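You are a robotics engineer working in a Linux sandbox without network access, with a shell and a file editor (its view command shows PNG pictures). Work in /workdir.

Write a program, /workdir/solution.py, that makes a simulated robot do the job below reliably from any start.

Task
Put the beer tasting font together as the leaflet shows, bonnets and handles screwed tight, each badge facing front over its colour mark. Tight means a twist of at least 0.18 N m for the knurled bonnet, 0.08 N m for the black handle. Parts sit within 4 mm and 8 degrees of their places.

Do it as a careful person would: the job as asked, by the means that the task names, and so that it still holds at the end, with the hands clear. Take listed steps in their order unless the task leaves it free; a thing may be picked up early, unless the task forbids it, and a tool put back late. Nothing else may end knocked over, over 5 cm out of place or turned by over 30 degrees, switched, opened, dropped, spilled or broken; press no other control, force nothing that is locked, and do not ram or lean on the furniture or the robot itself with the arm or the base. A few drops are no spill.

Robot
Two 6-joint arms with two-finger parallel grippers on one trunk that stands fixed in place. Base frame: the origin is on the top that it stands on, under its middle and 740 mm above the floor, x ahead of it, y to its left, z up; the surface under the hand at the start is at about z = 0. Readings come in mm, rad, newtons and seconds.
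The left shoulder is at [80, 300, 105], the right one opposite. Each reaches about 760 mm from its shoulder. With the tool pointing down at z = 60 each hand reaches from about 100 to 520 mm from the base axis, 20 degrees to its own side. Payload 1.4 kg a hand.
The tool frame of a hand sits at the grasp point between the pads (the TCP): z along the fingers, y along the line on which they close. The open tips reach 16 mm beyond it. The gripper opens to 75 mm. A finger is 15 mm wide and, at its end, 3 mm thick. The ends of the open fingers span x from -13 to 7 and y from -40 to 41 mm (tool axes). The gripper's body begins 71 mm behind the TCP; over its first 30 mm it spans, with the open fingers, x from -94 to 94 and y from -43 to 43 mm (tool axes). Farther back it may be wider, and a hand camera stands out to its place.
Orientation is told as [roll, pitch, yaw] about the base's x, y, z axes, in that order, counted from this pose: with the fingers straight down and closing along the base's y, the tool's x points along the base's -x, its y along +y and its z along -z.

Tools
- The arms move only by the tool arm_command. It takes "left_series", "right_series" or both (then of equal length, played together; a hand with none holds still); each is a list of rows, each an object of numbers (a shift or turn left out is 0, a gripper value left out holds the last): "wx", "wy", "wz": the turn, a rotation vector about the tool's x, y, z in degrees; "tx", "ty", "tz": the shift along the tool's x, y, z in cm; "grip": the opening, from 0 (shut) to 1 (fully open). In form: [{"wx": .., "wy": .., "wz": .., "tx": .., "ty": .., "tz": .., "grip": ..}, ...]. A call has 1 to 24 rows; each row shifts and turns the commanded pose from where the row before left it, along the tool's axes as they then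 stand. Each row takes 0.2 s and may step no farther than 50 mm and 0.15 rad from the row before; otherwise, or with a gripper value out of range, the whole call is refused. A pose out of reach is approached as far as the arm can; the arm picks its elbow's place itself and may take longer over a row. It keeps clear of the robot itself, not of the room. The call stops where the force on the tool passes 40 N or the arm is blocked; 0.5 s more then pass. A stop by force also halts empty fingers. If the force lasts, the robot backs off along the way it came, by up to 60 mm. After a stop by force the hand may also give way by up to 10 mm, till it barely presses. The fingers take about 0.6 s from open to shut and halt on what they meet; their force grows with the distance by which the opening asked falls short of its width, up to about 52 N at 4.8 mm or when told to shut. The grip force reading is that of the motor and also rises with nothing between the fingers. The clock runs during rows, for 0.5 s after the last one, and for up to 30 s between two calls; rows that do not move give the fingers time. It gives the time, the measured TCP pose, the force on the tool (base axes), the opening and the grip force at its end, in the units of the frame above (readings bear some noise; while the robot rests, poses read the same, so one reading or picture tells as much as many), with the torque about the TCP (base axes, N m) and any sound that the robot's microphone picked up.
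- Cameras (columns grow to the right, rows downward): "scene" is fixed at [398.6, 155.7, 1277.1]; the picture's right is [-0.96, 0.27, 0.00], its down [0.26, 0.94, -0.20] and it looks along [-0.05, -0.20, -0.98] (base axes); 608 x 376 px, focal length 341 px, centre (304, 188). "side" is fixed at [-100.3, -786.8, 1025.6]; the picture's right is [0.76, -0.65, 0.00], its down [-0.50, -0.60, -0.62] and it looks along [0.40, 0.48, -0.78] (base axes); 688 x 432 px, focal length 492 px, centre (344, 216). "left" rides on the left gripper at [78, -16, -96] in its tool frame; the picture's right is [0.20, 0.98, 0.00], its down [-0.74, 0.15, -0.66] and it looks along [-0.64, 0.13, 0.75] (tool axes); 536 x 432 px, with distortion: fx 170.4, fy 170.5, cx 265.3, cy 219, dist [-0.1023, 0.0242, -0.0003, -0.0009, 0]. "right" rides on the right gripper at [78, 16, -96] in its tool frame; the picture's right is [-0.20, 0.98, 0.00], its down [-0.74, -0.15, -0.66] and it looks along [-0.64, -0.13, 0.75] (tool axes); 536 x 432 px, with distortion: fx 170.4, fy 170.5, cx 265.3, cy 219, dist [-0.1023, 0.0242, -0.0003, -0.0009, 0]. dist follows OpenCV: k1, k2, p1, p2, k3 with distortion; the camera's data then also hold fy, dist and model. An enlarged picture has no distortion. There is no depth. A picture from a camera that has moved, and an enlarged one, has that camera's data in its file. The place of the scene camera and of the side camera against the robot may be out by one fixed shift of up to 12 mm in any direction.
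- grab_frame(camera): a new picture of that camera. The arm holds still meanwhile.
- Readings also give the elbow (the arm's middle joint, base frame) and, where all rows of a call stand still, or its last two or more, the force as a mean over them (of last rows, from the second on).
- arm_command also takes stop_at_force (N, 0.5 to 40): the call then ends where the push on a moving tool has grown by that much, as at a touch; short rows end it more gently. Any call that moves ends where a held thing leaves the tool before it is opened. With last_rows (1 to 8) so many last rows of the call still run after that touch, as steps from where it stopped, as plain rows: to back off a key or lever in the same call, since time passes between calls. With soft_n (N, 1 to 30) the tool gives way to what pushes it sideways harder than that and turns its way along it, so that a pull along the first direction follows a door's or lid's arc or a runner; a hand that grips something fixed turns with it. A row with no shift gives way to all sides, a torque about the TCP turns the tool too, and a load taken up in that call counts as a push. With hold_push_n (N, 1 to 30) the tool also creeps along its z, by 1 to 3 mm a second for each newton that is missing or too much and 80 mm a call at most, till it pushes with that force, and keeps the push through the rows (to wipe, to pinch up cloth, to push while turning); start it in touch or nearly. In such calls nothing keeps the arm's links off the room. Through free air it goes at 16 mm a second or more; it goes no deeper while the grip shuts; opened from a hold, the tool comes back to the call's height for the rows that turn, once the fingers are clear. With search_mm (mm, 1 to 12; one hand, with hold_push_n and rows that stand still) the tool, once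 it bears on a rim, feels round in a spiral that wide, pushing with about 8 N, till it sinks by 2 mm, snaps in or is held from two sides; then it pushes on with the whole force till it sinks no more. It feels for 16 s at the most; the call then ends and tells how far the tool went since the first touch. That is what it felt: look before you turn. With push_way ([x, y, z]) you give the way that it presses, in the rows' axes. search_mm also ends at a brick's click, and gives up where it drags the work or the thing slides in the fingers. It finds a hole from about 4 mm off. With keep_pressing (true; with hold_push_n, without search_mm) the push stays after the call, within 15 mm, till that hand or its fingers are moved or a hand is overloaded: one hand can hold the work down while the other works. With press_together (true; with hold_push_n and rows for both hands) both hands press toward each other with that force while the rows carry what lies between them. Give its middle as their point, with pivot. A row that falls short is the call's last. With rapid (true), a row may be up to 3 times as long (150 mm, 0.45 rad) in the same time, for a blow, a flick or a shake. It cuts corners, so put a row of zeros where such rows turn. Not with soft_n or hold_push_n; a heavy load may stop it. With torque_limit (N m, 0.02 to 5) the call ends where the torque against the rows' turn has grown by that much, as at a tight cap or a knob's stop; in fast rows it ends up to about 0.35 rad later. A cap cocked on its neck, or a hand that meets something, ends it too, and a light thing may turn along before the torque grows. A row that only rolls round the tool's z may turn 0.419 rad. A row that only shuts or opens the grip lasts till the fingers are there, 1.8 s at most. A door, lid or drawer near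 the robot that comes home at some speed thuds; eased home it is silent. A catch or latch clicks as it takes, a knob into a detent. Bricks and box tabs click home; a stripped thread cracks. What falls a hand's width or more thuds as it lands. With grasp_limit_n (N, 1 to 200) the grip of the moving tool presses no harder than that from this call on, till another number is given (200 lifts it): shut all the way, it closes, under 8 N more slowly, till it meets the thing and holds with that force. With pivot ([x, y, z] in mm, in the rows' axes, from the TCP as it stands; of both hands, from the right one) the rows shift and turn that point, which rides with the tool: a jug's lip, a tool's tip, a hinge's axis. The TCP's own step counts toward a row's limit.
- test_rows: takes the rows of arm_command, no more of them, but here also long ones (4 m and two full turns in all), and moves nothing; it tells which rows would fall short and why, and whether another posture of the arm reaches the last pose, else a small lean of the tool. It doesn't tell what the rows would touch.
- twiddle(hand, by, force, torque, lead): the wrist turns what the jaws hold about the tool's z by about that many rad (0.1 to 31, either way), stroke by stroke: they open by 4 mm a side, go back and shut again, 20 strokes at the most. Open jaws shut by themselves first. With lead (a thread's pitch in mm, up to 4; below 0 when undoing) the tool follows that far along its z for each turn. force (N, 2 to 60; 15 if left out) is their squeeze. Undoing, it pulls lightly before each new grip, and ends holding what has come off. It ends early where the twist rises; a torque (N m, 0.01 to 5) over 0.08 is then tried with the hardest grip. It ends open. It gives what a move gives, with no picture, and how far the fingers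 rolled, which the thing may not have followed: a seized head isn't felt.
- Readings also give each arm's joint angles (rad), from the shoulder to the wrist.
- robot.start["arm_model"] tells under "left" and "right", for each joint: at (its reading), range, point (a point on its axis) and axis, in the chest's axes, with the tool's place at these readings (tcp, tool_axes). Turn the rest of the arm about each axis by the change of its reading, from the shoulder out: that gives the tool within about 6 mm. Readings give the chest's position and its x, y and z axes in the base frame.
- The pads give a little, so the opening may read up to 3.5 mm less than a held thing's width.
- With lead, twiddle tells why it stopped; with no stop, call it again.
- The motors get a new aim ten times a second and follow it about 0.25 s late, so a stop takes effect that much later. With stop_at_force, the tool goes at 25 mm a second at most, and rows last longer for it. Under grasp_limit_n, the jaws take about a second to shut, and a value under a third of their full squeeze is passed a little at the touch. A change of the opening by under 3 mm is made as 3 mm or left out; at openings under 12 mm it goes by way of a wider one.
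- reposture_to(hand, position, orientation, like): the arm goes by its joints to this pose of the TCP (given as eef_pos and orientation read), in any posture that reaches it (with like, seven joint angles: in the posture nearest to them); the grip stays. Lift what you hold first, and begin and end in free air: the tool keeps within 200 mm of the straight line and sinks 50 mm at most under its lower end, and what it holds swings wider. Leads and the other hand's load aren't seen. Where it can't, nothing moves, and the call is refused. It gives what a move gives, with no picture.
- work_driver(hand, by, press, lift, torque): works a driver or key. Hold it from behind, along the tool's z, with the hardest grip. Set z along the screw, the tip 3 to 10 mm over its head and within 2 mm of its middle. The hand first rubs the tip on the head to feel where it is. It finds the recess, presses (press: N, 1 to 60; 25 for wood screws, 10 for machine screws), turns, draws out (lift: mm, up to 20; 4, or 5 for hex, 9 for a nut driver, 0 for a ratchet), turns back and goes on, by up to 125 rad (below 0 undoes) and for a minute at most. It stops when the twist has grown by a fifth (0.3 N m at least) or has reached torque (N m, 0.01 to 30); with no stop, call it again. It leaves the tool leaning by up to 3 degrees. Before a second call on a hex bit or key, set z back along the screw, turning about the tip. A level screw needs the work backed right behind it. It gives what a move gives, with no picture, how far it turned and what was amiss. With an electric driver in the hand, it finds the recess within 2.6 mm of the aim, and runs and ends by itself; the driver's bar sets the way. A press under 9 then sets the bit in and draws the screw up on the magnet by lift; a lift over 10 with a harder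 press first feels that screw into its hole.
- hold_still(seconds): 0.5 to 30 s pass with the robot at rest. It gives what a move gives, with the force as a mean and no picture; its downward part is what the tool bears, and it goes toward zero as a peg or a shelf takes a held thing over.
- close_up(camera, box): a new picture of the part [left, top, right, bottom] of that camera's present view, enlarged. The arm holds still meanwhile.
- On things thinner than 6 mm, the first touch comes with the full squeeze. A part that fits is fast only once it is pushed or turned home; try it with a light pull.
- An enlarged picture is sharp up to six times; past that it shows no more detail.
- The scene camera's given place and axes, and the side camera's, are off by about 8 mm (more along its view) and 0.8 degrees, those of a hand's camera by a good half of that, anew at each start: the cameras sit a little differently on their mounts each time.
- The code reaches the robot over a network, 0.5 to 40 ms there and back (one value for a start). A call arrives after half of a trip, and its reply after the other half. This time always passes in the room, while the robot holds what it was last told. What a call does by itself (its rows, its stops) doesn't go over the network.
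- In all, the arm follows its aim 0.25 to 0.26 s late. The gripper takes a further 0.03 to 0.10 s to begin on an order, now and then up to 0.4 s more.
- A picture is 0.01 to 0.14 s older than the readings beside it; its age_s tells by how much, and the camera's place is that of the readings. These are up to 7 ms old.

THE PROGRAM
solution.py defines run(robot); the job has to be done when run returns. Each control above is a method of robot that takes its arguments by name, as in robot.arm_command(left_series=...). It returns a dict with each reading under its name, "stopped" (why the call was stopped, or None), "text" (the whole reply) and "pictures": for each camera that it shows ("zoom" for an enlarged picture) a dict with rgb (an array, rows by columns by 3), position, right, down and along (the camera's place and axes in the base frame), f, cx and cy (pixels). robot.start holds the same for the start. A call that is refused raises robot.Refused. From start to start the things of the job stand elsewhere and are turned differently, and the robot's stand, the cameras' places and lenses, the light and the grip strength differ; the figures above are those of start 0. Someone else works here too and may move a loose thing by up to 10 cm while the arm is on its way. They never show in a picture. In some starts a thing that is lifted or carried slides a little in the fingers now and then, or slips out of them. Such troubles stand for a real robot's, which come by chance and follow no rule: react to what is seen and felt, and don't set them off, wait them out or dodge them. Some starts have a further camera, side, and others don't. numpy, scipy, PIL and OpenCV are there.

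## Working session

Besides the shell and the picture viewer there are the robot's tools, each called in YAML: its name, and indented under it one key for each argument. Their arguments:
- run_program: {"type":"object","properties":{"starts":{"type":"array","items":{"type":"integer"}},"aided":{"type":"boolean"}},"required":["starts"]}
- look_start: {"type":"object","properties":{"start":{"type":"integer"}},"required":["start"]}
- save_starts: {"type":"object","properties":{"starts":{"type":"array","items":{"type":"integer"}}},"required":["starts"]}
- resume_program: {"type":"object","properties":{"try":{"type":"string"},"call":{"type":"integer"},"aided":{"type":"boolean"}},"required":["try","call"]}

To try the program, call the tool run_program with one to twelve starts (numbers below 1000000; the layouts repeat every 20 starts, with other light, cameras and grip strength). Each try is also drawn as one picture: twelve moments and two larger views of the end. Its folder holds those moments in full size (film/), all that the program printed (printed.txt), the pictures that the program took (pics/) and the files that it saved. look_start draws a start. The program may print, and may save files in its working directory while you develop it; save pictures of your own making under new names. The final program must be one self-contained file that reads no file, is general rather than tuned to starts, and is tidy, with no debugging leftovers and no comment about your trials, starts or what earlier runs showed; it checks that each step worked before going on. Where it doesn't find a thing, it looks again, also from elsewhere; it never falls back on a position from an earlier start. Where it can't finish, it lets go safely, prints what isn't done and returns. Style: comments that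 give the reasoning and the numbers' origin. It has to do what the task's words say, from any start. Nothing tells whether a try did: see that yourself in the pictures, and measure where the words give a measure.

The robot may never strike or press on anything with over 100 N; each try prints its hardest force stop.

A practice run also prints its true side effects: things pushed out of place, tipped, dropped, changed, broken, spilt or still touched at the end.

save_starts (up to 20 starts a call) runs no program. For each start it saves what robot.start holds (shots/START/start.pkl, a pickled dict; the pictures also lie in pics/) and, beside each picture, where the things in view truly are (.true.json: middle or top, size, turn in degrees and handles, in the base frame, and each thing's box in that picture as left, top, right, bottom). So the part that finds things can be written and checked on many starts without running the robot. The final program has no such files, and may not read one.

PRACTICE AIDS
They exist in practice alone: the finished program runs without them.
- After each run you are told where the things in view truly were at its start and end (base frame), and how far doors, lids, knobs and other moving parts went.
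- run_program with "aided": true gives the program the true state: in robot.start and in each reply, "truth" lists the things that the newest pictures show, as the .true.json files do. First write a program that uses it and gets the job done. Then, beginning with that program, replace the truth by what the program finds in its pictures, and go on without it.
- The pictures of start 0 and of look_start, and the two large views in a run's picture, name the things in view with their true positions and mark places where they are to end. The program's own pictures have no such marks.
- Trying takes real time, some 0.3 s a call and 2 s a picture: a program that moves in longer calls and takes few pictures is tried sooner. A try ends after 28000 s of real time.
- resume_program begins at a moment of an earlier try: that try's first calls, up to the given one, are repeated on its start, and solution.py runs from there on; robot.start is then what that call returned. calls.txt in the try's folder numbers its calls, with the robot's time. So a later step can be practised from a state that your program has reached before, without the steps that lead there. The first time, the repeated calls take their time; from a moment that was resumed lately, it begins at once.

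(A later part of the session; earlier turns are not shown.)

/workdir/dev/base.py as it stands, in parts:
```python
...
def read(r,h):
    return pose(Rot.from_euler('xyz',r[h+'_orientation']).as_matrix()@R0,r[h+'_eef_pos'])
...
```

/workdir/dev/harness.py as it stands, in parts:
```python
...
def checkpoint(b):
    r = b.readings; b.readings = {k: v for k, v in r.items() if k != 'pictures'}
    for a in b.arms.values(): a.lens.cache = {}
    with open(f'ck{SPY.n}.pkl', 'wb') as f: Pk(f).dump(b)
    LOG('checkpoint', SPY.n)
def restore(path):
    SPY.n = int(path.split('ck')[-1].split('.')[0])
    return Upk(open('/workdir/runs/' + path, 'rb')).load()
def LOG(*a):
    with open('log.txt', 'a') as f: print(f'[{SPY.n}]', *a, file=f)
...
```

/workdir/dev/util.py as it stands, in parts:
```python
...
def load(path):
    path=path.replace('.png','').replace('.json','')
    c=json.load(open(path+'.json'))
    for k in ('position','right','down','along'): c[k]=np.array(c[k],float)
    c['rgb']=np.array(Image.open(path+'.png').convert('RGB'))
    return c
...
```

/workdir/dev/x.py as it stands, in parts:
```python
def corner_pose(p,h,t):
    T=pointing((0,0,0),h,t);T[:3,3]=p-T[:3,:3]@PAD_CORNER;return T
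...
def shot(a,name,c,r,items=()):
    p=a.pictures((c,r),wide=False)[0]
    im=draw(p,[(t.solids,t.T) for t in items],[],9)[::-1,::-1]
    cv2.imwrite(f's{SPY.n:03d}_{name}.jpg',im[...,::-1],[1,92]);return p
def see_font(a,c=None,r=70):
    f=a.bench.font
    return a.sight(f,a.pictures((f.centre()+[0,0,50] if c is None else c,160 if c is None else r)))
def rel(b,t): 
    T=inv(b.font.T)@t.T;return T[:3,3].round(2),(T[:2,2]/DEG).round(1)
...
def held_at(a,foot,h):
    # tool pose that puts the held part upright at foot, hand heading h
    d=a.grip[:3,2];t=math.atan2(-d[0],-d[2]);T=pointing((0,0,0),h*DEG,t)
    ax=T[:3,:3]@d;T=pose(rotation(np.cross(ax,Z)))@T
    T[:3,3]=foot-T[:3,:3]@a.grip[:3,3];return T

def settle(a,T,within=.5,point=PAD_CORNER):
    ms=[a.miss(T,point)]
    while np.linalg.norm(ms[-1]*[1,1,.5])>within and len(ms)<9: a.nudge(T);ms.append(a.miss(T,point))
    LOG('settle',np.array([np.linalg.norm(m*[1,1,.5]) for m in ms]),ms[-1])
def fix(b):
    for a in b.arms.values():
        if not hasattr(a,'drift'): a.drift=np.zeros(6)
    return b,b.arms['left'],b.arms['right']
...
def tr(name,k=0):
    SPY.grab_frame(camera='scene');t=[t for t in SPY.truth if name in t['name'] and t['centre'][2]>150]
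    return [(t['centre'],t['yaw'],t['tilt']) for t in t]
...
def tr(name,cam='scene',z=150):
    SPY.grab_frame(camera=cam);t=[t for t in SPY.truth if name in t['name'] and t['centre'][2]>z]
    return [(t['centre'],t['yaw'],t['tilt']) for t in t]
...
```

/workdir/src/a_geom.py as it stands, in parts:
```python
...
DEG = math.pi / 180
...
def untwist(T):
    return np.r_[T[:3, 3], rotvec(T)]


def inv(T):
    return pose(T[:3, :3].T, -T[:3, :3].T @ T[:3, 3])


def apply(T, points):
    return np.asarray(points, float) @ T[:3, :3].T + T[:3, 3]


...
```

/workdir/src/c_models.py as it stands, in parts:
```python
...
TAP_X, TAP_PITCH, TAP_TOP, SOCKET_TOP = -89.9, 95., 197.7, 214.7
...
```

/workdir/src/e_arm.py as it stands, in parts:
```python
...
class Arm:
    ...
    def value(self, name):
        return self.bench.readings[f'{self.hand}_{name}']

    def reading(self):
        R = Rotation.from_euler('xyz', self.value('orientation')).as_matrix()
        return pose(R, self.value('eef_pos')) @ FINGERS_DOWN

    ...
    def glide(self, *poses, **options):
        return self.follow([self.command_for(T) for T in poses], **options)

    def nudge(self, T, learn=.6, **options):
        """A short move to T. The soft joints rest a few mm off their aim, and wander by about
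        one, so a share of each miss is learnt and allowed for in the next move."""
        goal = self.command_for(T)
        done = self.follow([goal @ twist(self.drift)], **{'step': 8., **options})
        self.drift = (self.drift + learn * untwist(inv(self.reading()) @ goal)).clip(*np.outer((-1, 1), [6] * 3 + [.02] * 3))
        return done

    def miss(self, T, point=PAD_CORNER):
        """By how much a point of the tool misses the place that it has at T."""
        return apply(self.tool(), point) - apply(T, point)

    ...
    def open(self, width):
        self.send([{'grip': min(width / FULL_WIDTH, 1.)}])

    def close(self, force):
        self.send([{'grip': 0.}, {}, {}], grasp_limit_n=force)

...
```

resume_program:
  try: "018_start0"
  call: 338
  aided: true

```text
start 0: the program ran to its end; ended at 420 s after 51 calls; force stops 0; side effects: wj handle0 is still touched; picture: runs/019_start0/film.png
truly, at the start (base frame, mm): ball pin middle [359.0, 50.0, 43.0], turned -86.0 degrees; nylon washer middle [357.0, 95.0, 21.0], turned -86.0 degrees; yellow beer badge middle [338.0, -428.0, 48.0], turned -89.0 degrees; ball pin middle [434.0, 55.0, 43.0], turned -86.0 degrees; nylon washer middle [432.0, 100.0, 21.0], turned -86.0 degrees; blue beer badge middle [413.0, -427.0, 48.0], turned -89.0 degrees; ball pin middle [509.0, 60.0, 43.0], turned -86.0 degrees; nylon washer middle [506.0, 105.0, 21.0], turned -86.0 degrees; red beer badge middle [263.0, -429.0, 48.0], turned -89.0 degrees; narrow drip tray middle [361.0, 325.0, 11.0], turned 136.0 degrees; drip grid middle [372.0, -618.0, 7.0], turned -114.0 degrees; knurled bonnet middle [354.0, 139.0, 18.0], turned -86.0 degrees; black handle middle [262.0, -356.0, 48.0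], turned -89.0 degrees; knurled bonnet middle [411.0, 161.0, 18.0], turned -167.0 degrees; black handle middle [337.0, -355.0, 48.0], turned -89.0 degrees; knurled bonnet middle [504.0, 149.0, 18.0], turned -86.0 degrees
truly, at the end (base frame, mm): ball pin middle [355.0, -55.0, 205.0], turned -101.0 degrees; nylon washer middle [354.0, -55.0, 200.0], turned -105.0 degrees; yellow beer badge middle [338.0, -428.0, 48.0], turned -89.0 degrees; ball pin middle [434.0, 55.0, 43.0], turned -86.0 degrees; nylon washer middle [432.0, 100.0, 21.0], turned -86.0 degrees; blue beer badge middle [413.0, -427.0, 48.0], turned -89.0 degrees; nylon washer middle [506.0, 105.0, 21.0], turned -86.0 degrees; red beer badge middle [263.0, -429.0, 48.0], turned -89.0 degrees; narrow drip tray middle [361.0, 325.0, 11.0], turned 136.0 degrees; drip grid middle [372.0, -618.0, 7.0], turned -114.0 degrees; knurled bonnet middle [355.0, -55.0, 199.0], turned -84.0 degrees; black handle middle [350.0, -59.0, 294.0], turned -69.0 degrees; knurled bonnet middle [411.0, 161.0, 18.0], turned -167.0 degrees; black handle middle [337.0, -355.0, 48.0], turned -89.0 degrees; knurled bonnet middle [504.0, 149.0, 18.0], turned -86.0 degrees; black handle middle [412.0, -354.0, 48.0], turned -89.0 degrees
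```

```bash
cd /workdir; cat runs/019_start0/log.txt | cut -c1-600; ls runs/019_start0 runs/019_start0/fits
```

```text
[340] closed left read-cmd [-0.06  0.56  0.39] [-0.01 -0.45 -5.32] F [0.8, -1.0, 1.4] T [-0.07, 0.09, -0.06] w 30.3 30.3
[342] 30 -20 miss [ 3.96 -1.16 -0.05] F [2.0, -3.5, 1.6] T [0.03, 0.0, 0.12] 29.2 {} [([355.0, -55.0, 199.0], -75.0, 0)]
[344] 30 -35 miss [ 5.31 -2.36 -0.45] F [-3.7, 2.5, -4.6] T [-0.09, -0.05, 0.45] 28.3 {} [([355.0, -55.0, 199.0], -79.0, 0)]
[346] 30 -50 miss [ 2.34 -1.91  0.1 ] F [3.9, -5.8, 2.5] T [0.04, 0.15, 0.25] 30.2 {} [([355.0, -55.0, 199.0], -79.0, 0)]
[346] clock: 370.7
left_eef_pos: [347.5, -56.0, 221.8]
left_orientation: [-0.087, -0.837, -0.852]
left_force: [3.9, -5.8, 2.5]
left_wrist_torque: [0.04, 0.15, 0.25]
left_gripper_width: 30.3
left_grip_force: 30.2
left_joint angles: [0.862, 0.155, 0.0, 1.461, 0.686, 1.491, 0.007]
left_elbow: [100.1, 254.1, 366.0]
right_eef_pos: [255.8, -110.9, 251.3]
right_orientation: [0.002, -0.882, 0.695]
right_force: [0.7, 0.0, 0.4]
right_wrist_torque: [-0.01, 0.0, 0.02]
right_gripper_width: 75.1
right_grip_force: 0.0
right_joint angles: [0.81, -0.532, 0.0, 1.911, 0.883, 1.656, 0.073]
right_elbow: [-19.0, -381.8, 333.0]
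left joints allow a turn about the tool's z of: [2.094, -2.094]
chest position: [-0.1, 0.1, 104.9]
chest axes: [[1.0, 0.0, 0.0], [0.0, 1.0, 0.0], [0.0, 0.0, 1.0]]
[350] closed left read-cmd [ 0.4 -0.6 -0.3] [0.01 0.17 0.11] F [0.8, -1.8, 2.0] T [0.03, 0.09, -0.02] w 29.6 35.2
[352] 40 -20 miss [2.99 0.36 0.56] F [1.1, -2.6, 2.5] T [-0.03, 0.05, 0.27] 37.7 {} [([355.0, -55.0, 199.0], -80.0, 0)]
[354] 40 -35 miss [ 2.75 -0.62  0.21] F [0.6, -2.0, 1.2] T [-0.01, 0.0, 0.23] 34.3 {} [([355.0, -55.0, 199.0], -80.0, 0)]
[356] 40 -50 miss [ 3.08 -1.23  0.32] F [-2.8, 1.3, -1.3] T [0.02, -0.06, 0.45] 37.0 {} [([355.0, -55.0, 199.0], -81.0, 0)]
[356] clock: 381.0
left_eef_pos: [347.8, -56.1, 222.0]
left_orientation: [-0.105, -0.832, -0.733]
left_force: [-2.8, 1.3, -1.3]
left_wrist_torque: [0.02, -0.06, 0.45]
left_gripper_width: 30.3
left_grip_force: 37.0
left_joint angles: [0.883, 0.157, 0.0, 1.456, 0.691, 1.578, 0.101]
left_elbow: [99.0, 251.9, 366.1]
right_eef_pos: [255.7, -110.9, 251.3]
right_orientation: [0.002, -0.881, 0.696]
right_force: [-0.6, -0.8, 0.0]
right_wrist_torque: [0.02, 0.01, -0.01]
right_gripper_width: 75.1
right_grip_force: 0.1
right_joint angles: [0.81, -0.532, 0.0, 1.911, 0.883, 1.656, 0.073]
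right_elbow: [-19.0, -381.8, 333.0]
left joints allow a turn about the tool's z of: [2.094, -1.92]
chest position: [-0.1, 0.1, 104.9]
chest axes: [[1.0, 0.0, 0.0], [0.0, 1.0, 0.0], [0.0, 0.0, 1.0]]
[360] closed left read-cmd [ 0.  -0.3 -0.1] [-0.04  0.12  0.25] F [-1.2, 3.7, -0.6] T [-0.22, -0.01, 0.01] w 29.2 52.5
[362] 60 -20 miss [ 1.38 -0.52  1.01] F [1.8, -8.1, 6.1] T [0.2, 0.05, 0.59] 51.4 {} [([355.0, -55.0, 199.0], -83.0, 0)]
[364] 60 -35 miss [ 3.96 -1.69  0.61] F [0.4, -0.4, 1.0] T [-0.13, 0.04, 0.18] 52.4 {} [([355.0, -55.0, 199.0], -84.0, 0)]
[366] 60 -50 miss [ 4.52 -2.7   0.61] F [-0.7, -1.3, 1.7] T [-0.09, 0.07, 0.58] 52.1 {} [([355.0, -55.0, 199.0], -84.0, 0)]
[366] clock: 390.9
left_eef_pos: [349.1, -57.8, 222.3]
left_orientation: [-0.115, -0.831, -0.687]
left_force: [-0.7, -1.3, 1.7]
left_wrist_torque: [-0.09, 0.07, 0.58]
left_gripper_width: 29.6
left_grip_force: 52.1
left_joint angles: [0.89, 0.166, 0.0, 1.443, 0.696, 1.606, 0.136]
left_elbow: [100.0, 250.0, 365.1]
right_eef_pos: [255.7, -110.9, 251.3]
right_orientation: [0.002, -0.881, 0.697]
right_force: [-0.5, -0.3, 1.1]
right_wrist_torque: [0.0, -0.01, 0.0]
right_gripper_width: 75.1
right_grip_force: 0.1
right_joint angles: [0.81, -0.532, 0.0, 1.911, 0.883, 1.656, 0.073]
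right_elbow: [-19.0, -381.8, 333.0]
left joints allow a turn about the tool's z of: [2.094, -1.92]
chest position: [-0.1, 0.1, 104.9]
chest axes: [[1.0, 0.0, 0.0], [0.0, 1.0, 0.0], [0.0, 0.0, 1.0]]
[370] checkpoint 370
[374] fit 1 right handle board 0.83 167 x [-8.26 -3.13 -8.41] [-1.72  2.26  0.88] sd [0.28 0.33 0.33]
[374] fit 2 right handle 0.70 107 x [ 0.11  0.63 -0.42] [-0.09  0.02 -0.01] sd [0.56 0.3  0.22]
[378] settle [2.94 1.15 0.21] [0.12 0.18 0.01]
[379] fit 3 right handle 0.72 146 x [0.19 1.   0.32] [-0.05 -0.01  0.  ] sd [0.48 0.21 0.21]
[380] settle [0.86 0.32] [-0.22  0.13 -0.38]
[381] closed right read-cmd [-0.98 -2.2   0.39] [-0.29 -0.19  0.09] F [-0.2, -0.2, -0.8] T [0.03, -0.01, 0.03] w 25.8 16.6
[381] grip [47.9   0.47 45.31]
[382] lifted right read-cmd [-2.28 -0.4  -2.91] [0.19 0.36 0.14] F [-0.1, 1.1, -2.7] T [-0.04, -0.04, -0.01] w 25.8 16.3
[383] fit 4 right handle 0.70 111 x [-0.11 -0.47  0.  ] [-0.13  0.39 -0.  ] sd [0.64 0.28 0.21]
[383] grip [48.06  0.1  45.07] [-0.82 -0.01 -0.57]
[387] fit 5 right font 0.73 203 x [-0.06  1.92 -1.19] [0.08 0.11 0.07] sd [0.61 0.47 0.33]
[387] pin (array([-89.85,  94.89, 171.81]), array([0. , 0.1]))
[388] fit 6 right pin 0.71 37 x [0.03 0.   0.02] [-0.15  0.12 -0.  ] sd [0.64 0.54 0.6 ]
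[389] pin (array([-89.83,  94.89, 171.82]), array([0.1, 0.2])) [([355.0, -55.0, 205.0], -101.0, 0)]
[389] checkpoint 389
runs/019_start0:
calls.pkl
calls.txt
ck370.pkl
ck389.pkl
film
film.png
fits
log.txt
pics
printed.txt
s384_held.jpg
solution.py

runs/019_start0/fits:
001.pkl
001_374_right_handleboard.jpg
002.pkl
002_374_right_handle.jpg
003.pkl
003_379_right_handle.jpg
004.pkl
004_383_right_handle.jpg
005.pkl
005_387_right_font.jpg
006.pkl
006_388_right_pin.jpg
```

```bash
cd /workdir; cat > dev/e11.py <<'E'
def experiment(robot):
    b,L,R=fix(restore('019_start0/ck389.pkl'))
    tap=apply(b.font.T,(TAP_X,95,TAP_TOP));w=R.held
    H=lambda z,h=75:held_at(R,np.r_[tap[:2],z],h)
    R.glide(H(250,60),H(245),step=20);see_font(R,tap,70)
    settle(R,H(242),.6,R.grip[:3,3])
    for z in (238,235,232,229,226):
        R.nudge(H(z),learn=0);LOG(z,rel(b,w),'F',R.value('force'),tr('handle','left'),tr('pin','left'))
    shot(L,'on',tap+[0,0,50],50,[w])
    checkpoint(b)
    z=w.T[2,3]
    G=lambda h,dz=0:corner_pose(np.r_[tap[:2],z+52+dz],h*DEG,55*DEG)
    for s in range(8):
        if s:
            R.nudge(G(75),learn=0);R.close(20)
        for h in (35,-5):
            R.glide(*[G(k,-2) for k in np.arange(h+35,h-1,-5)],step=30);LOG(s,h,'miss',R.miss(G(h)),untwist(R.command@inv(R.reading()))[3:]/DEG,'F',R.value('force'),'T',R.value('wrist_torque'),tr('handle','left'),tr('pin','left'))
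        R.open(42);R.held=None
        R.glide(*[G(k,0) for k in np.arange(3,76,8)],step=49)
        z=tr('handle','left')[0][0][2]-37.5+(z-0 if 0 else 0)
    checkpoint(b)
E
./mk dev/x.py dev/e11.py
```

```text
(no output)
```

resume_program:
  try: "019_start0"
  call: 389
  aided: true

```text
start 0: the program ran to its end; ended at 514 s after 112 calls; force stops 0; side effects: none; picture: runs/020_start0/film.png
truly, at the start (base frame, mm): ball pin middle [359.0, 50.0, 43.0], turned -86.0 degrees; nylon washer middle [357.0, 95.0, 21.0], turned -86.0 degrees; yellow beer badge middle [338.0, -428.0, 48.0], turned -89.0 degrees; ball pin middle [434.0, 55.0, 43.0], turned -86.0 degrees; nylon washer middle [432.0, 100.0, 21.0], turned -86.0 degrees; blue beer badge middle [413.0, -427.0, 48.0], turned -89.0 degrees; ball pin middle [509.0, 60.0, 43.0], turned -86.0 degrees; nylon washer middle [506.0, 105.0, 21.0], turned -86.0 degrees; red beer badge middle [263.0, -429.0, 48.0], turned -89.0 degrees; narrow drip tray middle [361.0, 325.0, 11.0], turned 136.0 degrees; drip grid middle [372.0, -618.0, 7.0], turned -114.0 degrees; knurled bonnet middle [354.0, 139.0, 18.0], turned -86.0 degrees; black handle middle [262.0, -356.0, 48.0], turned -89.0 degrees; knurled bonnet middle [411.0, 161.0, 18.0], turned -167.0 degrees; black handle middle [337.0, -355.0, 48.0], turned -89.0 degrees; knurled bonnet middle [504.0, 149.0, 18.0], turned -86.0 degrees
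truly, at the end (base frame, mm): ball pin middle [355.0, -55.0, 205.0], turned -101.0 degrees; yellow beer badge middle [338.0, -428.0, 48.0], turned -89.0 degrees; ball pin middle [434.0, 55.0, 43.0], turned -86.0 degrees; blue beer badge middle [413.0, -427.0, 48.0], turned -89.0 degrees; ball pin middle [509.0, 60.0, 43.0], turned -86.0 degrees; red beer badge middle [263.0, -429.0, 48.0], turned -89.0 degrees; narrow drip tray middle [361.0, 325.0, 11.0], turned 136.0 degrees; drip grid middle [372.0, -618.0, 7.0], turned -114.0 degrees; knurled bonnet middle [355.0, -55.0, 199.0], turned -84.0 degrees; black handle middle [355.0, -55.0, 263.0], turned 49.0 degrees; knurled bonnet middle [411.0, 161.0, 18.0], turned -167.0 degrees; black handle middle [337.0, -355.0, 48.0], turned -89.0 degrees; knurled bonnet middle [504.0, 149.0, 18.0], turned -86.0 degrees; black handle middle [412.0, -354.0, 48.0], turned -89.0 degrees; parts board middle [432.0, 100.0, 13.0], turned -86.0 degrees; leaflet middle [683.0, 213.0, 133.0], turned -85.0 degrees
```

```bash
cd /workdir; cat runs/020_start0/log.txt | cut -c1-300; ls runs/020_start0
```

```text
[392] fit 1 right font 0.69 137 x [ 1.54 -1.26 -0.12] [-0.07 -0.07 -0.12] sd [0.61 0.83 0.45]
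[399] settle [3.48 3.2  2.54 1.33 1.03 2.   0.9  0.52] [ 0.43  0.17 -0.49]
[402] 238 (array([-88.9 ,  95.32, 238.73]), array([ 0.1, -0. ])) F [1.4, 1.4, 1.9] [([356.0, -55.0, 277.0], -39.0, 0)] [([355.0, -55.0, 205.0], -101.0, 0)]
[405] 235 (array([-89.19,  94.45, 235.98]), array([0.2, 0.1])) F [5.4, 2.3, 5.3] [([356.0, -55.0, 274.0], -39.0, 0)] [([355.0, -55.0, 205.0], -101.0, 0)]
[408] 232 (array([-89.1 ,  95.  , 232.76]), array([0.2, 0.1])) F [5.2, 2.3, 6.0] [([356.0, -55.0, 270.0], -39.0, 0)] [([355.0, -55.0, 205.0], -101.0, 0)]
[411] 229 (array([-89.56,  94.39, 229.66]), array([0.3, 0.2])) F [3.0, 1.2, 1.9] [([356.0, -55.0, 268.0], -39.0, 0)] [([355.0, -55.0, 205.0], -101.0, 0)]
[414] 226 (array([-90.21,  94.71, 227.32]), array([ 0.4, -0.1])) F [1.8, 1.9, 3.3] [([355.0, -55.0, 265.0], -39.0, 0)] [([355.0, -55.0, 205.0], -101.0, 0)]
[415] checkpoint 415
[418] 0 35 miss [-0.73  0.09 -1.91] [-0.18  0.1  -0.55] F [1.6, -0.2, 0.1] T [0.0, 0.08, 0.1] [([355.0, -55.0, 265.0], -79.0, 0)] [([355.0, -55.0, 205.0], -101.0, 0)]
[421] 0 -5 miss [-0.71  0.14 -1.83] [-0.34  0.03 -0.78] F [1.6, -3.5, -4.0] T [-0.11, 0.0, 0.11] [([355.0, -55.0, 265.0], -118.0, 0)] [([355.0, -55.0, 205.0], -101.0, 0)]
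[429] 1 35 miss [0.21 0.44 3.29] [-0.37  1.   -0.87] F [0.6, -1.1, 0.1] T [-0.19, -0.12, 0.1] [([355.0, -55.0, 265.0], -157.0, 0)] [([355.0, -55.0, 205.0], -101.0, 0)]
[432] 1 -5 miss [ 0.61 -0.45  3.31] [-0.16  0.93 -0.67] F [0.0, -3.8, 0.3] T [-0.17, -0.01, 0.1] [([355.0, -55.0, 265.0], 163.0, 0)] [([355.0, -55.0, 205.0], -101.0, 0)]
[440] 2 35 miss [-0.61  0.2   3.6 ] [-0.5   0.98 -0.95] F [-0.5, -2.5, -0.7] T [-0.12, -0.04, 0.13] [([355.0, -55.0, 265.0], 124.0, 0)] [([355.0, -55.0, 205.0], -101.0, 0)]
[443] 2 -5 miss [-0.64  0.32  3.6 ] [-0.25  1.07 -0.86] F [-0.6, -5.5, -0.4] T [-0.13, 0.12, 0.1] [([355.0, -55.0, 264.0], 84.0, 0)] [([355.0, -55.0, 205.0], -101.0, 0)]
[451] 3 35 miss [0.8  0.92 3.68] [-0.44  0.89 -0.78] F [0.3, -0.4, -0.2] T [-0.1, -0.13, 0.08] [([355.0, -55.0, 264.0], 45.0, 0)] [([355.0, -55.0, 205.0], -101.0, 0)]
[454] 3 -5 miss [1.3  0.11 3.48] [-0.7   1.16 -0.67] F [0.5, -4.4, 0.5] T [-0.16, 0.02, 0.12] [([355.0, -55.0, 264.0], 5.0, 0)] [([355.0, -55.0, 205.0], -101.0, 0)]
[462] 4 35 miss [ 1.24 -0.02  4.51] [-0.72  1.19 -0.41] F [0.0, -0.7, 0.5] T [-0.03, -0.13, 0.09] [([355.0, -55.0, 264.0], -34.0, 0)] [([355.0, -55.0, 205.0], -101.0, 0)]
[465] 4 -5 miss [ 1.23 -0.4   4.49] [-0.49  1.   -0.8 ] F [-0.9, -4.1, 0.7] T [-0.17, -0.03, 0.12] [([355.0, -55.0, 264.0], -74.0, 0)] [([355.0, -55.0, 205.0], -101.0, 0)]
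[473] 5 35 miss [-0.77 -0.36  4.09] [-0.41  0.77 -0.83] F [2.6, 1.3, 4.7] T [-0.12, 0.08, 0.04] [([355.0, -55.0, 264.0], -113.0, 0)] [([355.0, -55.0, 205.0], -101.0, 0)]
[476] 5 -5 miss [-0.83  0.17  3.84] [-0.79  0.89 -0.89] F [-0.1, -4.7, 0.8] T [-0.17, 0.06, 0.15] [([355.0, -55.0, 264.0], -153.0, 0)] [([355.0, -55.0, 205.0], -101.0, 0)]
[484] 6 35 miss [-0.47 -0.44  2.8 ] [-0.56  0.55 -0.93] F [-0.4, -1.5, 0.3] T [-0.1, -0.14, 0.08] [([355.0, -55.0, 264.0], 168.0, 0)] [([355.0, -55.0, 205.0], -101.0, 0)]
[487] 6 -5 miss [-0.55 -0.19  2.98] [-0.34  0.79 -0.51] F [-0.7, -4.2, -0.5] T [-0.15, 0.01, 0.14] [([355.0, -55.0, 263.0], 128.0, 0)] [([355.0, -55.0, 205.0], -101.0, 0)]
[495] 7 35 miss [-0.16 -0.05  3.39] [-0.5   0.58 -1.  ] F [-1.6, -2.9, 0.5] T [-0.22, -0.08, 0.16] [([355.0, -55.0, 263.0], 89.0, 0)] [([355.0, -55.0, 205.0], -101.0, 0)]
[498] 7 -5 miss [ 0.16 -0.58  3.28] [-0.4   0.81 -0.49] F [-0.1, -4.1, 0.4] T [-0.16, 0.0, 0.09] [([355.0, -55.0, 263.0], 49.0, 0)] [([355.0, -55.0, 205.0], -101.0, 0)]
[501] checkpoint 501
calls.pkl
calls.txt
ck415.pkl
ck501.pkl
film
film.png
fits
log.txt
pics
printed.txt
s415_on.jpg
solution.py
```

```bash
cd /workdir; cat > dev/e11.py <<'E'
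def experiment(robot):
    b,L,R=fix(restore('020_start0/ck501.pkl'))
    tap=apply(b.font.T,(TAP_X,95,TAP_TOP));z=225.5
    G=lambda h,dz=0:corner_pose(np.r_[tap[:2],z+52+dz],h*DEG,55*DEG)
    last=None;force=12;n=0
    for s in range(18):
        R.nudge(G(75),learn=0);R.close(force)
        for h in (35,-5):
            R.glide(*[G(k,-1) for k in np.arange(h+35,h-1,-5)],step=30);txt=[l for l in b.readings['text'].split('\n') if 'sound' in l.lower() or 'crack' in l or 'hear' in l];t=tr('handle','left')
            LOG(s,force,h,'miss',R.miss(G(h)),untwist(R.command@inv(R.reading()))[3:]/DEG,'T',R.value('wrist_torque'),R.value('grip_force'),t,tr('pin','left')[0][1:],txt)
        R.open(42);R.held=None
        R.glide(*[G(k,0) for k in np.arange(3,76,8)],step=49)
        z=t[0][0][2]-37.5
        if last is not None and abs((t[0][1]-last+180)%360-180)<30 or n:
            n+=1
            if n==1: checkpoint(b)
            if n>5: break
            force=(12,20,30,40,60)[n-1]
        last=t[0][1]
    checkpoint(b)
E
./mk dev/x.py dev/e11.py
```

```text
(no output)
```

resume_program:
  try: "020_start0"
  call: 501
  aided: true

```text
start 0: the program ran to its end; ended at 643 s after 120 calls; force stops 0; side effects: none; picture: runs/021_start0/film.png
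truly, at the start (base frame, mm): ball pin middle [359.0, 50.0, 43.0], turned -86.0 degrees; nylon washer middle [357.0, 95.0, 21.0], turned -86.0 degrees; yellow beer badge middle [338.0, -428.0, 48.0], turned -89.0 degrees; ball pin middle [434.0, 55.0, 43.0], turned -86.0 degrees; nylon washer middle [432.0, 100.0, 21.0], turned -86.0 degrees; blue beer badge middle [413.0, -427.0, 48.0], turned -89.0 degrees; ball pin middle [509.0, 60.0, 43.0], turned -86.0 degrees; nylon washer middle [506.0, 105.0, 21.0], turned -86.0 degrees; red beer badge middle [263.0, -429.0, 48.0], turned -89.0 degrees; narrow drip tray middle [361.0, 325.0, 11.0], turned 136.0 degrees; drip grid middle [372.0, -618.0, 7.0], turned -114.0 degrees; knurled bonnet middle [354.0, 139.0, 18.0], turned -86.0 degrees; black handle middle [262.0, -356.0, 48.0], turned -89.0 degrees; knurled bonnet middle [411.0, 161.0, 18.0], turned -167.0 degrees; black handle middle [337.0, -355.0, 48.0], turned -89.0 degrees; knurled bonnet middle [504.0, 149.0, 18.0], turned -86.0 degrees
truly, at the end (base frame, mm): ball pin middle [355.0, -55.0, 205.0], turned -101.0 degrees; yellow beer badge middle [338.0, -428.0, 48.0], turned -89.0 degrees; ball pin middle [434.0, 55.0, 43.0], turned -86.0 degrees; blue beer badge middle [413.0, -427.0, 48.0], turned -89.0 degrees; ball pin middle [509.0, 60.0, 43.0], turned -86.0 degrees; red beer badge middle [263.0, -429.0, 48.0], turned -89.0 degrees; narrow drip tray middle [361.0, 325.0, 11.0], turned 136.0 degrees; drip grid middle [372.0, -618.0, 7.0], turned -114.0 degrees; knurled bonnet middle [355.0, -55.0, 199.0], turned -84.0 degrees; black handle middle [355.0, -55.0, 262.0], turned -39.0 degrees; knurled bonnet middle [411.0, 161.0, 18.0], turned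 -167.0 degrees; black handle middle [337.0, -355.0, 48.0], turned -89.0 degrees; knurled bonnet middle [504.0, 149.0, 18.0], turned -86.0 degrees; black handle middle [412.0, -354.0, 48.0], turned -89.0 degrees; parts board middle [432.0, 100.0, 13.0], turned -86.0 degrees; leaflet middle [683.0, 213.0, 133.0], turned -85.0 degrees
```

```bash
cd /workdir; cat runs/021_start0/log.txt | cut -c1-300; ls runs/021_start0
```

```text
[506] 0 12 35 miss [0.55 0.64 3.88] [-0.71  0.46 -0.7 ] T [-0.04, -0.12, 0.09] 10.4 [([355.0, -55.0, 263.0], 10.0, 0)] (-101.0, 0) []
[509] 0 12 -5 miss [ 0.75 -0.07  4.12] [-1.02  0.59 -0.55] T [-0.05, 0.0, 0.1] 9.6 [([355.0, -55.0, 263.0], -30.0, 0)] (-101.0, 0) []
[516] 1 12 35 miss [-0.14  0.34  4.68] [-0.56  0.55 -0.81] T [-0.04, -0.14, 0.13] 9.1 [([355.0, -55.0, 263.0], -69.0, 0)] (-101.0, 0) []
[519] 1 12 -5 miss [-0.21  0.32  4.81] [-0.98  0.47 -0.57] T [0.02, 0.01, 0.11] 9.7 [([355.0, -55.0, 263.0], -110.0, 0)] (-101.0, 0) []
[526] 2 12 35 miss [-1.07 -0.22  5.09] [-0.58  0.53 -0.86] T [0.01, -0.05, 0.11] 8.9 [([355.0, -55.0, 262.0], -149.0, 0)] (-101.0, 0) []
[529] 2 12 -5 miss [-1.05 -0.09  4.83] [-0.89  0.62 -0.65] T [-0.07, 0.04, 0.1] 9.2 [([355.0, -55.0, 262.0], 171.0, 0)] (-101.0, 0) []
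[536] 3 12 35 miss [-1.23 -0.39  3.55] [-0.3   0.24 -0.71] T [-0.04, 0.01, 0.11] 9.7 [([355.0, -55.0, 262.0], 132.0, 0)] (-101.0, 0) []
[539] 3 12 -5 miss [-0.81 -0.35  3.18] [-0.89  0.15 -0.73] T [-0.08, 0.03, 0.06] 9.8 [([355.0, -55.0, 262.0], 92.0, 0)] (-101.0, 0) []
[546] 4 12 35 miss [-0.52 -0.39  3.91] [-0.69  0.47 -1.11] T [-0.18, -0.05, 0.11] 10.3 [([355.0, -55.0, 262.0], 53.0, 0)] (-101.0, 0) []
[549] 4 12 -5 miss [-1.01 -0.04  4.48] [-1.06  0.42 -1.18] T [-0.04, 0.06, 0.11] 10.0 [([355.0, -55.0, 262.0], 13.0, 0)] (-101.0, 0) []
[556] 5 12 35 miss [-0.43  0.05  4.99] [-0.49  0.38 -1.03] T [0.01, -0.03, 0.19] 9.2 [([355.0, -55.0, 262.0], -25.0, 0)] (-101.0, 0) []
[559] 5 12 -5 miss [ 0.77 -1.32  5.12] [-1.03  0.41 -0.73] T [-0.02, 0.02, 0.2] 9.4 [([355.0, -55.0, 262.0], -37.0, 0)] (-101.0, 0) []
[566] 6 12 35 miss [0.64 0.51 4.55] [-0.88  0.49 -1.47] T [0.01, -0.06, 0.2] 8.5 [([355.0, -55.0, 262.0], -39.0, 0)] (-101.0, 0) []
[569] 6 12 -5 miss [-0.5   0.04  4.38] [-1.27  0.47 -0.83] T [0.0, 0.02, 0.23] 9.7 [([355.0, -55.0, 262.0], -39.0, 0)] (-101.0, 0) []
[571] checkpoint 571
[576] 7 12 35 miss [-7.18 -6.22  5.42] [-0.04 -0.08 -0.9 ] T [0.02, -0.1, 0.08] 11.6 [([355.0, -55.0, 262.0], -39.0, 0)] (-101.0, 0) []
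[577] stopped stopped in row 8 (right hand): the held thing left the tool; the commanded pose is now the measured one
[579] 7 12 -5 miss [-17.92  -4.5  -13.29] [0. 0. 0.] T [0.18, 0.04, 0.12] 0.1 [([355.0, -55.0, 262.0], -39.0, 0)] (-101.0, 0) []
[586] 8 20 35 miss [5.34 4.76 3.75] [-0.22  1.49 -1.15] T [-0.05, -0.14, 0.34] 19.3 [([355.0, -55.0, 262.0], -39.0, 0)] (-101.0, 0) []
[589] 8 20 -5 miss [1.53 0.25 3.67] [-0.    0.61 -0.79] T [-0.06, 0.07, 0.39] 20.0 [([355.0, -55.0, 262.0], -39.0, 0)] (-101.0, 0) []
[596] 9 30 35 miss [3.87 3.51 5.21] [-0.14  1.68 -1.84] T [0.0, -0.11, 0.46] 30.6 [([355.0, -55.0, 262.0], -39.0, 0)] (-101.0, 0) []
[599] 9 30 -5 miss [2.49 0.45 5.3 ] [-0.19  1.05 -0.65] T [0.02, -0.03, 0.55] 31.5 [([355.0, -55.0, 262.0], -40.0, 0)] (-101.0, 0) []
[606] 10 40 35 miss [3.03 2.83 3.81] [ 0.28  1.69 -2.17] T [-0.03, -0.12, 0.55] 36.0 [([355.0, -55.0, 262.0], -39.0, 0)] (-101.0, 0) []
[609] 10 40 -5 miss [0.85 0.2  3.97] [ 0.07  0.65 -1.04] T [-0.09, 0.01, 0.43] 36.4 [([355.0, -55.0, 262.0], -39.0, 0)] (-101.0, 0) []
[616] 11 60 35 miss [1.42 1.45 4.61] [ 0.1   1.36 -1.91] T [0.07, -0.02, 0.56] 51.3 [([355.0, -55.0, 262.0], -40.0, 0)] (-101.0, 0) []
[619] 11 60 -5 miss [-1.34  0.07  4.44] [ 0.06  0.48 -1.39] T [-0.06, 0.0, 0.41] 52.4 [([355.0, -55.0, 262.0], -39.0, 0)] (-101.0, 0) []
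[621] checkpoint 621
calls.pkl
calls.txt
ck571.pkl
ck621.pkl
film
film.png
log.txt
pics
printed.txt
solution.py
```

```bash
cd /workdir; cat v; for r in 006 007 009; do echo $r; ls runs/${r}_start0/pics | wc -l; done; python - <<'E'
import pickle,glob
for r in ('006','007'):
    try:
        L=pickle.load(open(f'/workdir/runs/{r}_start0/log.pkl','rb'))
        print(r,[(i,c.get('tag')) for i,c in enumerate(L) if c.get('tag')], L[0].keys())
    except Exception as e: print(r,e)
E
```

```text
#!/usr/bin/env python3
import sys,glob
sys.path.insert(0,'/workdir/dev')
from PIL import Image,ImageDraw
import os
cols=int(sys.argv[1]);sc=float(sys.argv[2]);fs=sys.argv[3:]
ims=[]
for f in fs:
    i=Image.open(f).convert('RGB')
    if i.width>1000 and 'film' not in f: i=i.crop((i.width-536,0,i.width,i.height))
    if f.endswith('.png') and i.size==(536,432): i=i.rotate(180)
    i=i.resize((int(i.width*sc),int(i.height*sc)),Image.LANCZOS);ImageDraw.Draw(i).text((2,2),os.path.basename(f),fill=(255,255,0));ims.append(i)
w=max(i.width for i in ims);h=max(i.height for i in ims)
W=Image.new('RGB',(w*min(cols,len(ims)),h*((len(ims)+cols-1)//cols)))
for k,i in enumerate(ims): W.paste(i,(k%cols*w,k//cols*h))
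W.save('/tmp/a.png')
006
24
007
24
009
84
006 [] dict_keys(['position', 'right', 'down', 'along', 'f', 'cx', 'cy', 'age_s', 'rgb', 'q', 'T', 'hand', 'cam', 'truth', 'width', 'other'])
007 [] dict_keys(['position', 'right', 'down', 'along', 'f', 'cx', 'cy', 'age_s', 'rgb', 'q', 'T', 'hand', 'cam', 'truth', 'width', 'other'])
```

```bash
cd /workdir; python - <<'E'
import pickle,glob,cv2,numpy as np
L=pickle.load(open(f'/workdir/runs/009_start0/log.pkl','rb'))
for i,c in enumerate(L):
    if c.get('tag') in('hand','grid','tray','hb'): print(i,c['tag'],end='; '); cv2.imwrite(f'/tmp/c{i}_{c["tag"]}.png',c['rgb'][...,::-1])
E
ls /tmp/c*_hand.png; ./v 3 0.9 $(ls /tmp/c*_hand.png | head -3) $(ls /tmp/c*_grid.png | sed -n '4p;8p') $(ls /tmp/c*_tray.png | sed -n '4p')
```

```text
4 tray; 5 tray; 6 tray; 7 tray; 8 tray; 9 tray; 10 tray; 11 tray; 12 hand; 13 hand; 14 hand; 15 hand; 20 hb; 21 hb; 22 hb; 23 hb; 24 hb; 25 hb; 26 hb; 27 hb; 28 hb; 29 hb; 30 grid; 31 grid; 32 grid; 33 grid; 34 grid; 35 grid; 36 grid; 37 grid; /tmp/c12_hand.png
/tmp/c13_hand.png
/tmp/c14_hand.png
/tmp/c15_hand.png
```

View /tmp/a.png

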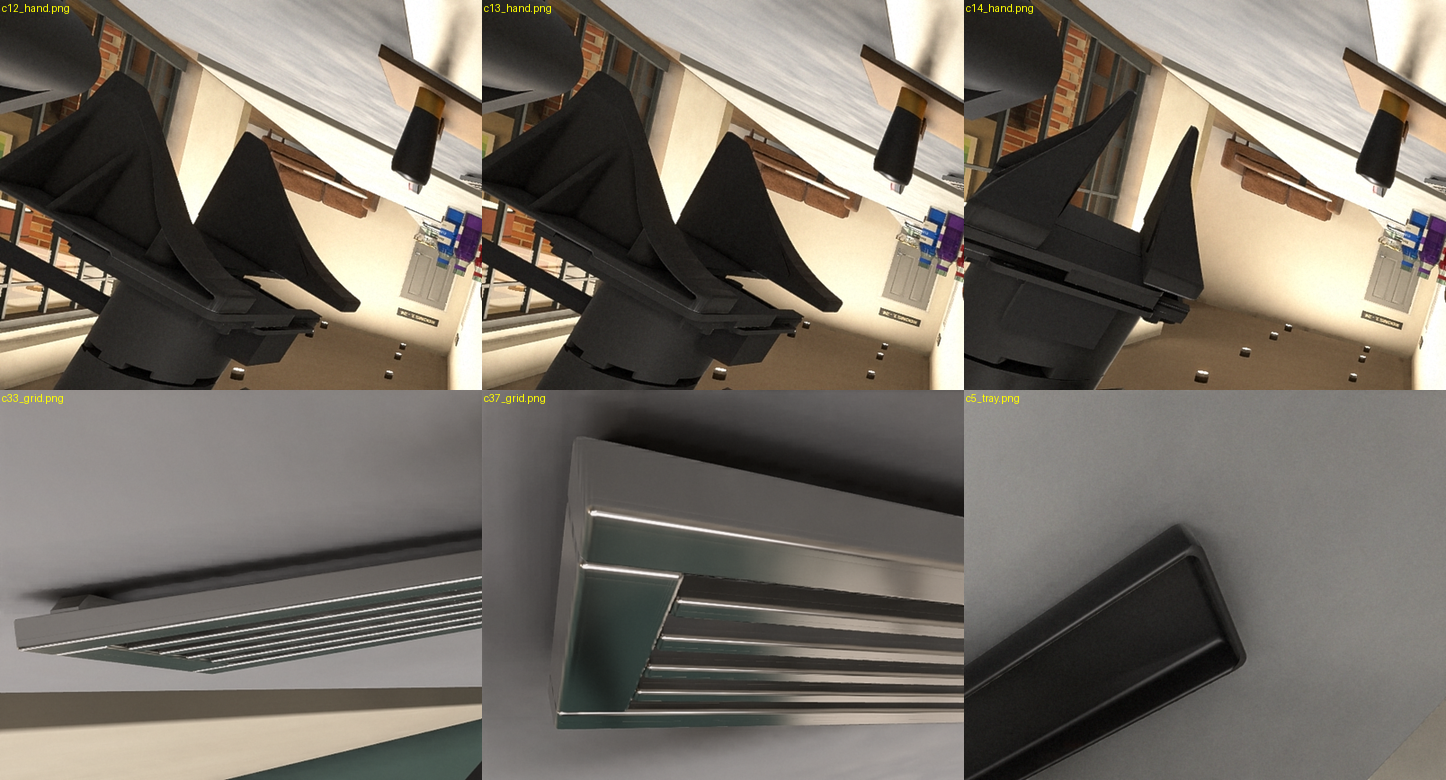

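```bash
cd /workdir; cat > dev/lay.py <<'E'
import json,glob,numpy as np
def layout(k):
    out={}
    for f in glob.glob(f'/workdir/shots/{k}/pics/*.true.json'):
        t=json.load(open(f))
        for x in (t if isinstance(t,list) else t['things']): out[(x['name'],tuple(x['centre']))]=x
    return list(out.values())
E
python - <<'E'
exec(open('/workdir/dev/lay.py').read())
for k in range(20):
    L=layout(k);g=lambda n:[x for x in L if n in x['name']]
    f=lambda x:f"({x['centre'][0]:.0f},{x['centre'][1]:.0f},{x['centre'][2]:.0f} y{x['yaw']:.0f}"+(f" t{x['tilt']}" if x['tilt'] else '')+')'
    print(k,'T',*map(f,g('tray')),'G',*map(f,g('grid')),'yel',*map(f,g('yellow')),'H',*[f(x) for x in g('handle') if 'board' not in x['name'] and x['tilt']],'B',*[f(x) for x in g('bonnet') if x['tilt'] or x['centre'][2]!=18],'P',[f(x) for x in g('pin')][:1],*[x['name']+f(x) for x in g('pin')+g('washer')+g('badge') if x['tilt']])
E
```

```text
0 T (361,325,11 y136) G (372,-618,7 y-114) yel (338,-428,48 y-89) H B P ['(359,50,43 y-86)']
1 T (319,300,11 y175) G (340,-567,7 y17) yel (331,-422,48 y-100) H B P ['(278,51,43 y-81)']
2 T (336,164,11 y10) G (314,-663,7 y5) yel (250,-528,48 y-103) H B P ['(336,-47,43 y-95)']
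3 T (304,276,11 y5) G (329,-616,7 y-144) yel (355,-421,48 y-96) H B P ['(303,84,43 y-91)']
4 T (264,306,11 y180) G (401,-526,7 y172) yel (328,-421,48 y-89) H (265,-314,12 y82 t87) (315,-336,21 y-92 t87) B P ['(342,102,43 y-98)']
5 T (303,310,11 y59) G (342,-616,7 y131) yel (380,-428,48 y-90) H (291,-371,22 y-69 t86) B P ['(308,48,43 y-91)']
6 T (266,360,11 y37) G (265,-467,7 y180) yel (312,-374,48 y-93) H (296,-293,21 y-143 t87) B P ['(268,95,43 y-87)']
7 T (324,298,11 y7) G (391,-616,7 y-98) yel (329,-371,48 y-95) H (204,-289,12 y-28 t86) B P ['(257,115,43 y-97)']
8 T (271,387,11 y16) G (361,-504,7 y151) yel (408,-317,48 y-89) H (425,-247,22 y-116 t86) B P ['(255,157,43 y-81)']
9 T (359,349,11 y8) G (232,-554,7 y-169) yel (437,-447,48 y-91) H B P ['(274,59,43 y-91)']
10 T (318,346,11 y169) G (360,-538,7 y176) yel (316,-378,48 y-89) H B P ['(301,118,43 y-88)']
11 T (270,418,11 y-11) G (247,-489,7 y139) yel (277,-326,48 y-91) H B P ['(242,177,43 y-74)']
12 T (358,243,11 y-177) G (280,-543,7 y-3) yel (382,-412,48 y-90) H (303,-323,22 y3 t86) B P ['(281,54,43 y-92)']
13 T (265,435,11 y-21) G (384,-499,7 y-177) yel (388,-327,48 y-94) H (384,-221,12 y85 t86) B P ['(188,182,43 y-101)']
14 T (406,352,11 y41) G (371,-605,7 y-170) yel (401,-417,48 y-90) H (219,-381,12 y-158 t86) B P ['(338,43,43 y-90)']
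15 T (405,455,11 y-148) G (375,-438,7 y149) yel (380,-278,48 y-90) H (362,-183,22 y47 t107) B P ['(305,194,43 y-88)']
16 T (346,384,11 y-164) G (268,-433,7 y-1) yel (282,-330,48 y-98) H B P ['(279,139,43 y-83)']
17 T (259,275,11 y168) G (284,-538,7 y2) yel (345,-420,48 y-88) H (284,-339,22 y-138 t87) (345,-327,21 y-149 t93) B P ['(284,46,43 y-91)']
18 T (276,374,11 y-172) G (272,-523,7 y-10) yel (323,-388,48 y-92) H (339,-299,21 y48 t85) B P ['(161,152,43 y-105)']
19 T (308,321,11 y-14) G (404,-564,7 y-161) yel (386,-392,48 y-73) H B P ['(240,120,43 y-100)']
```

```bash
cd /workdir; ./v 3 0.9 /tmp/c21_hb.png /tmp/c25_hb.png /tmp/c23_hb.png runs/020_start0/s415_on.jpg runs/019_start0/fits/005_387_right_font.jpg runs/019_start0/fits/006_388_right_pin.jpg
```

```text
(no output)
```

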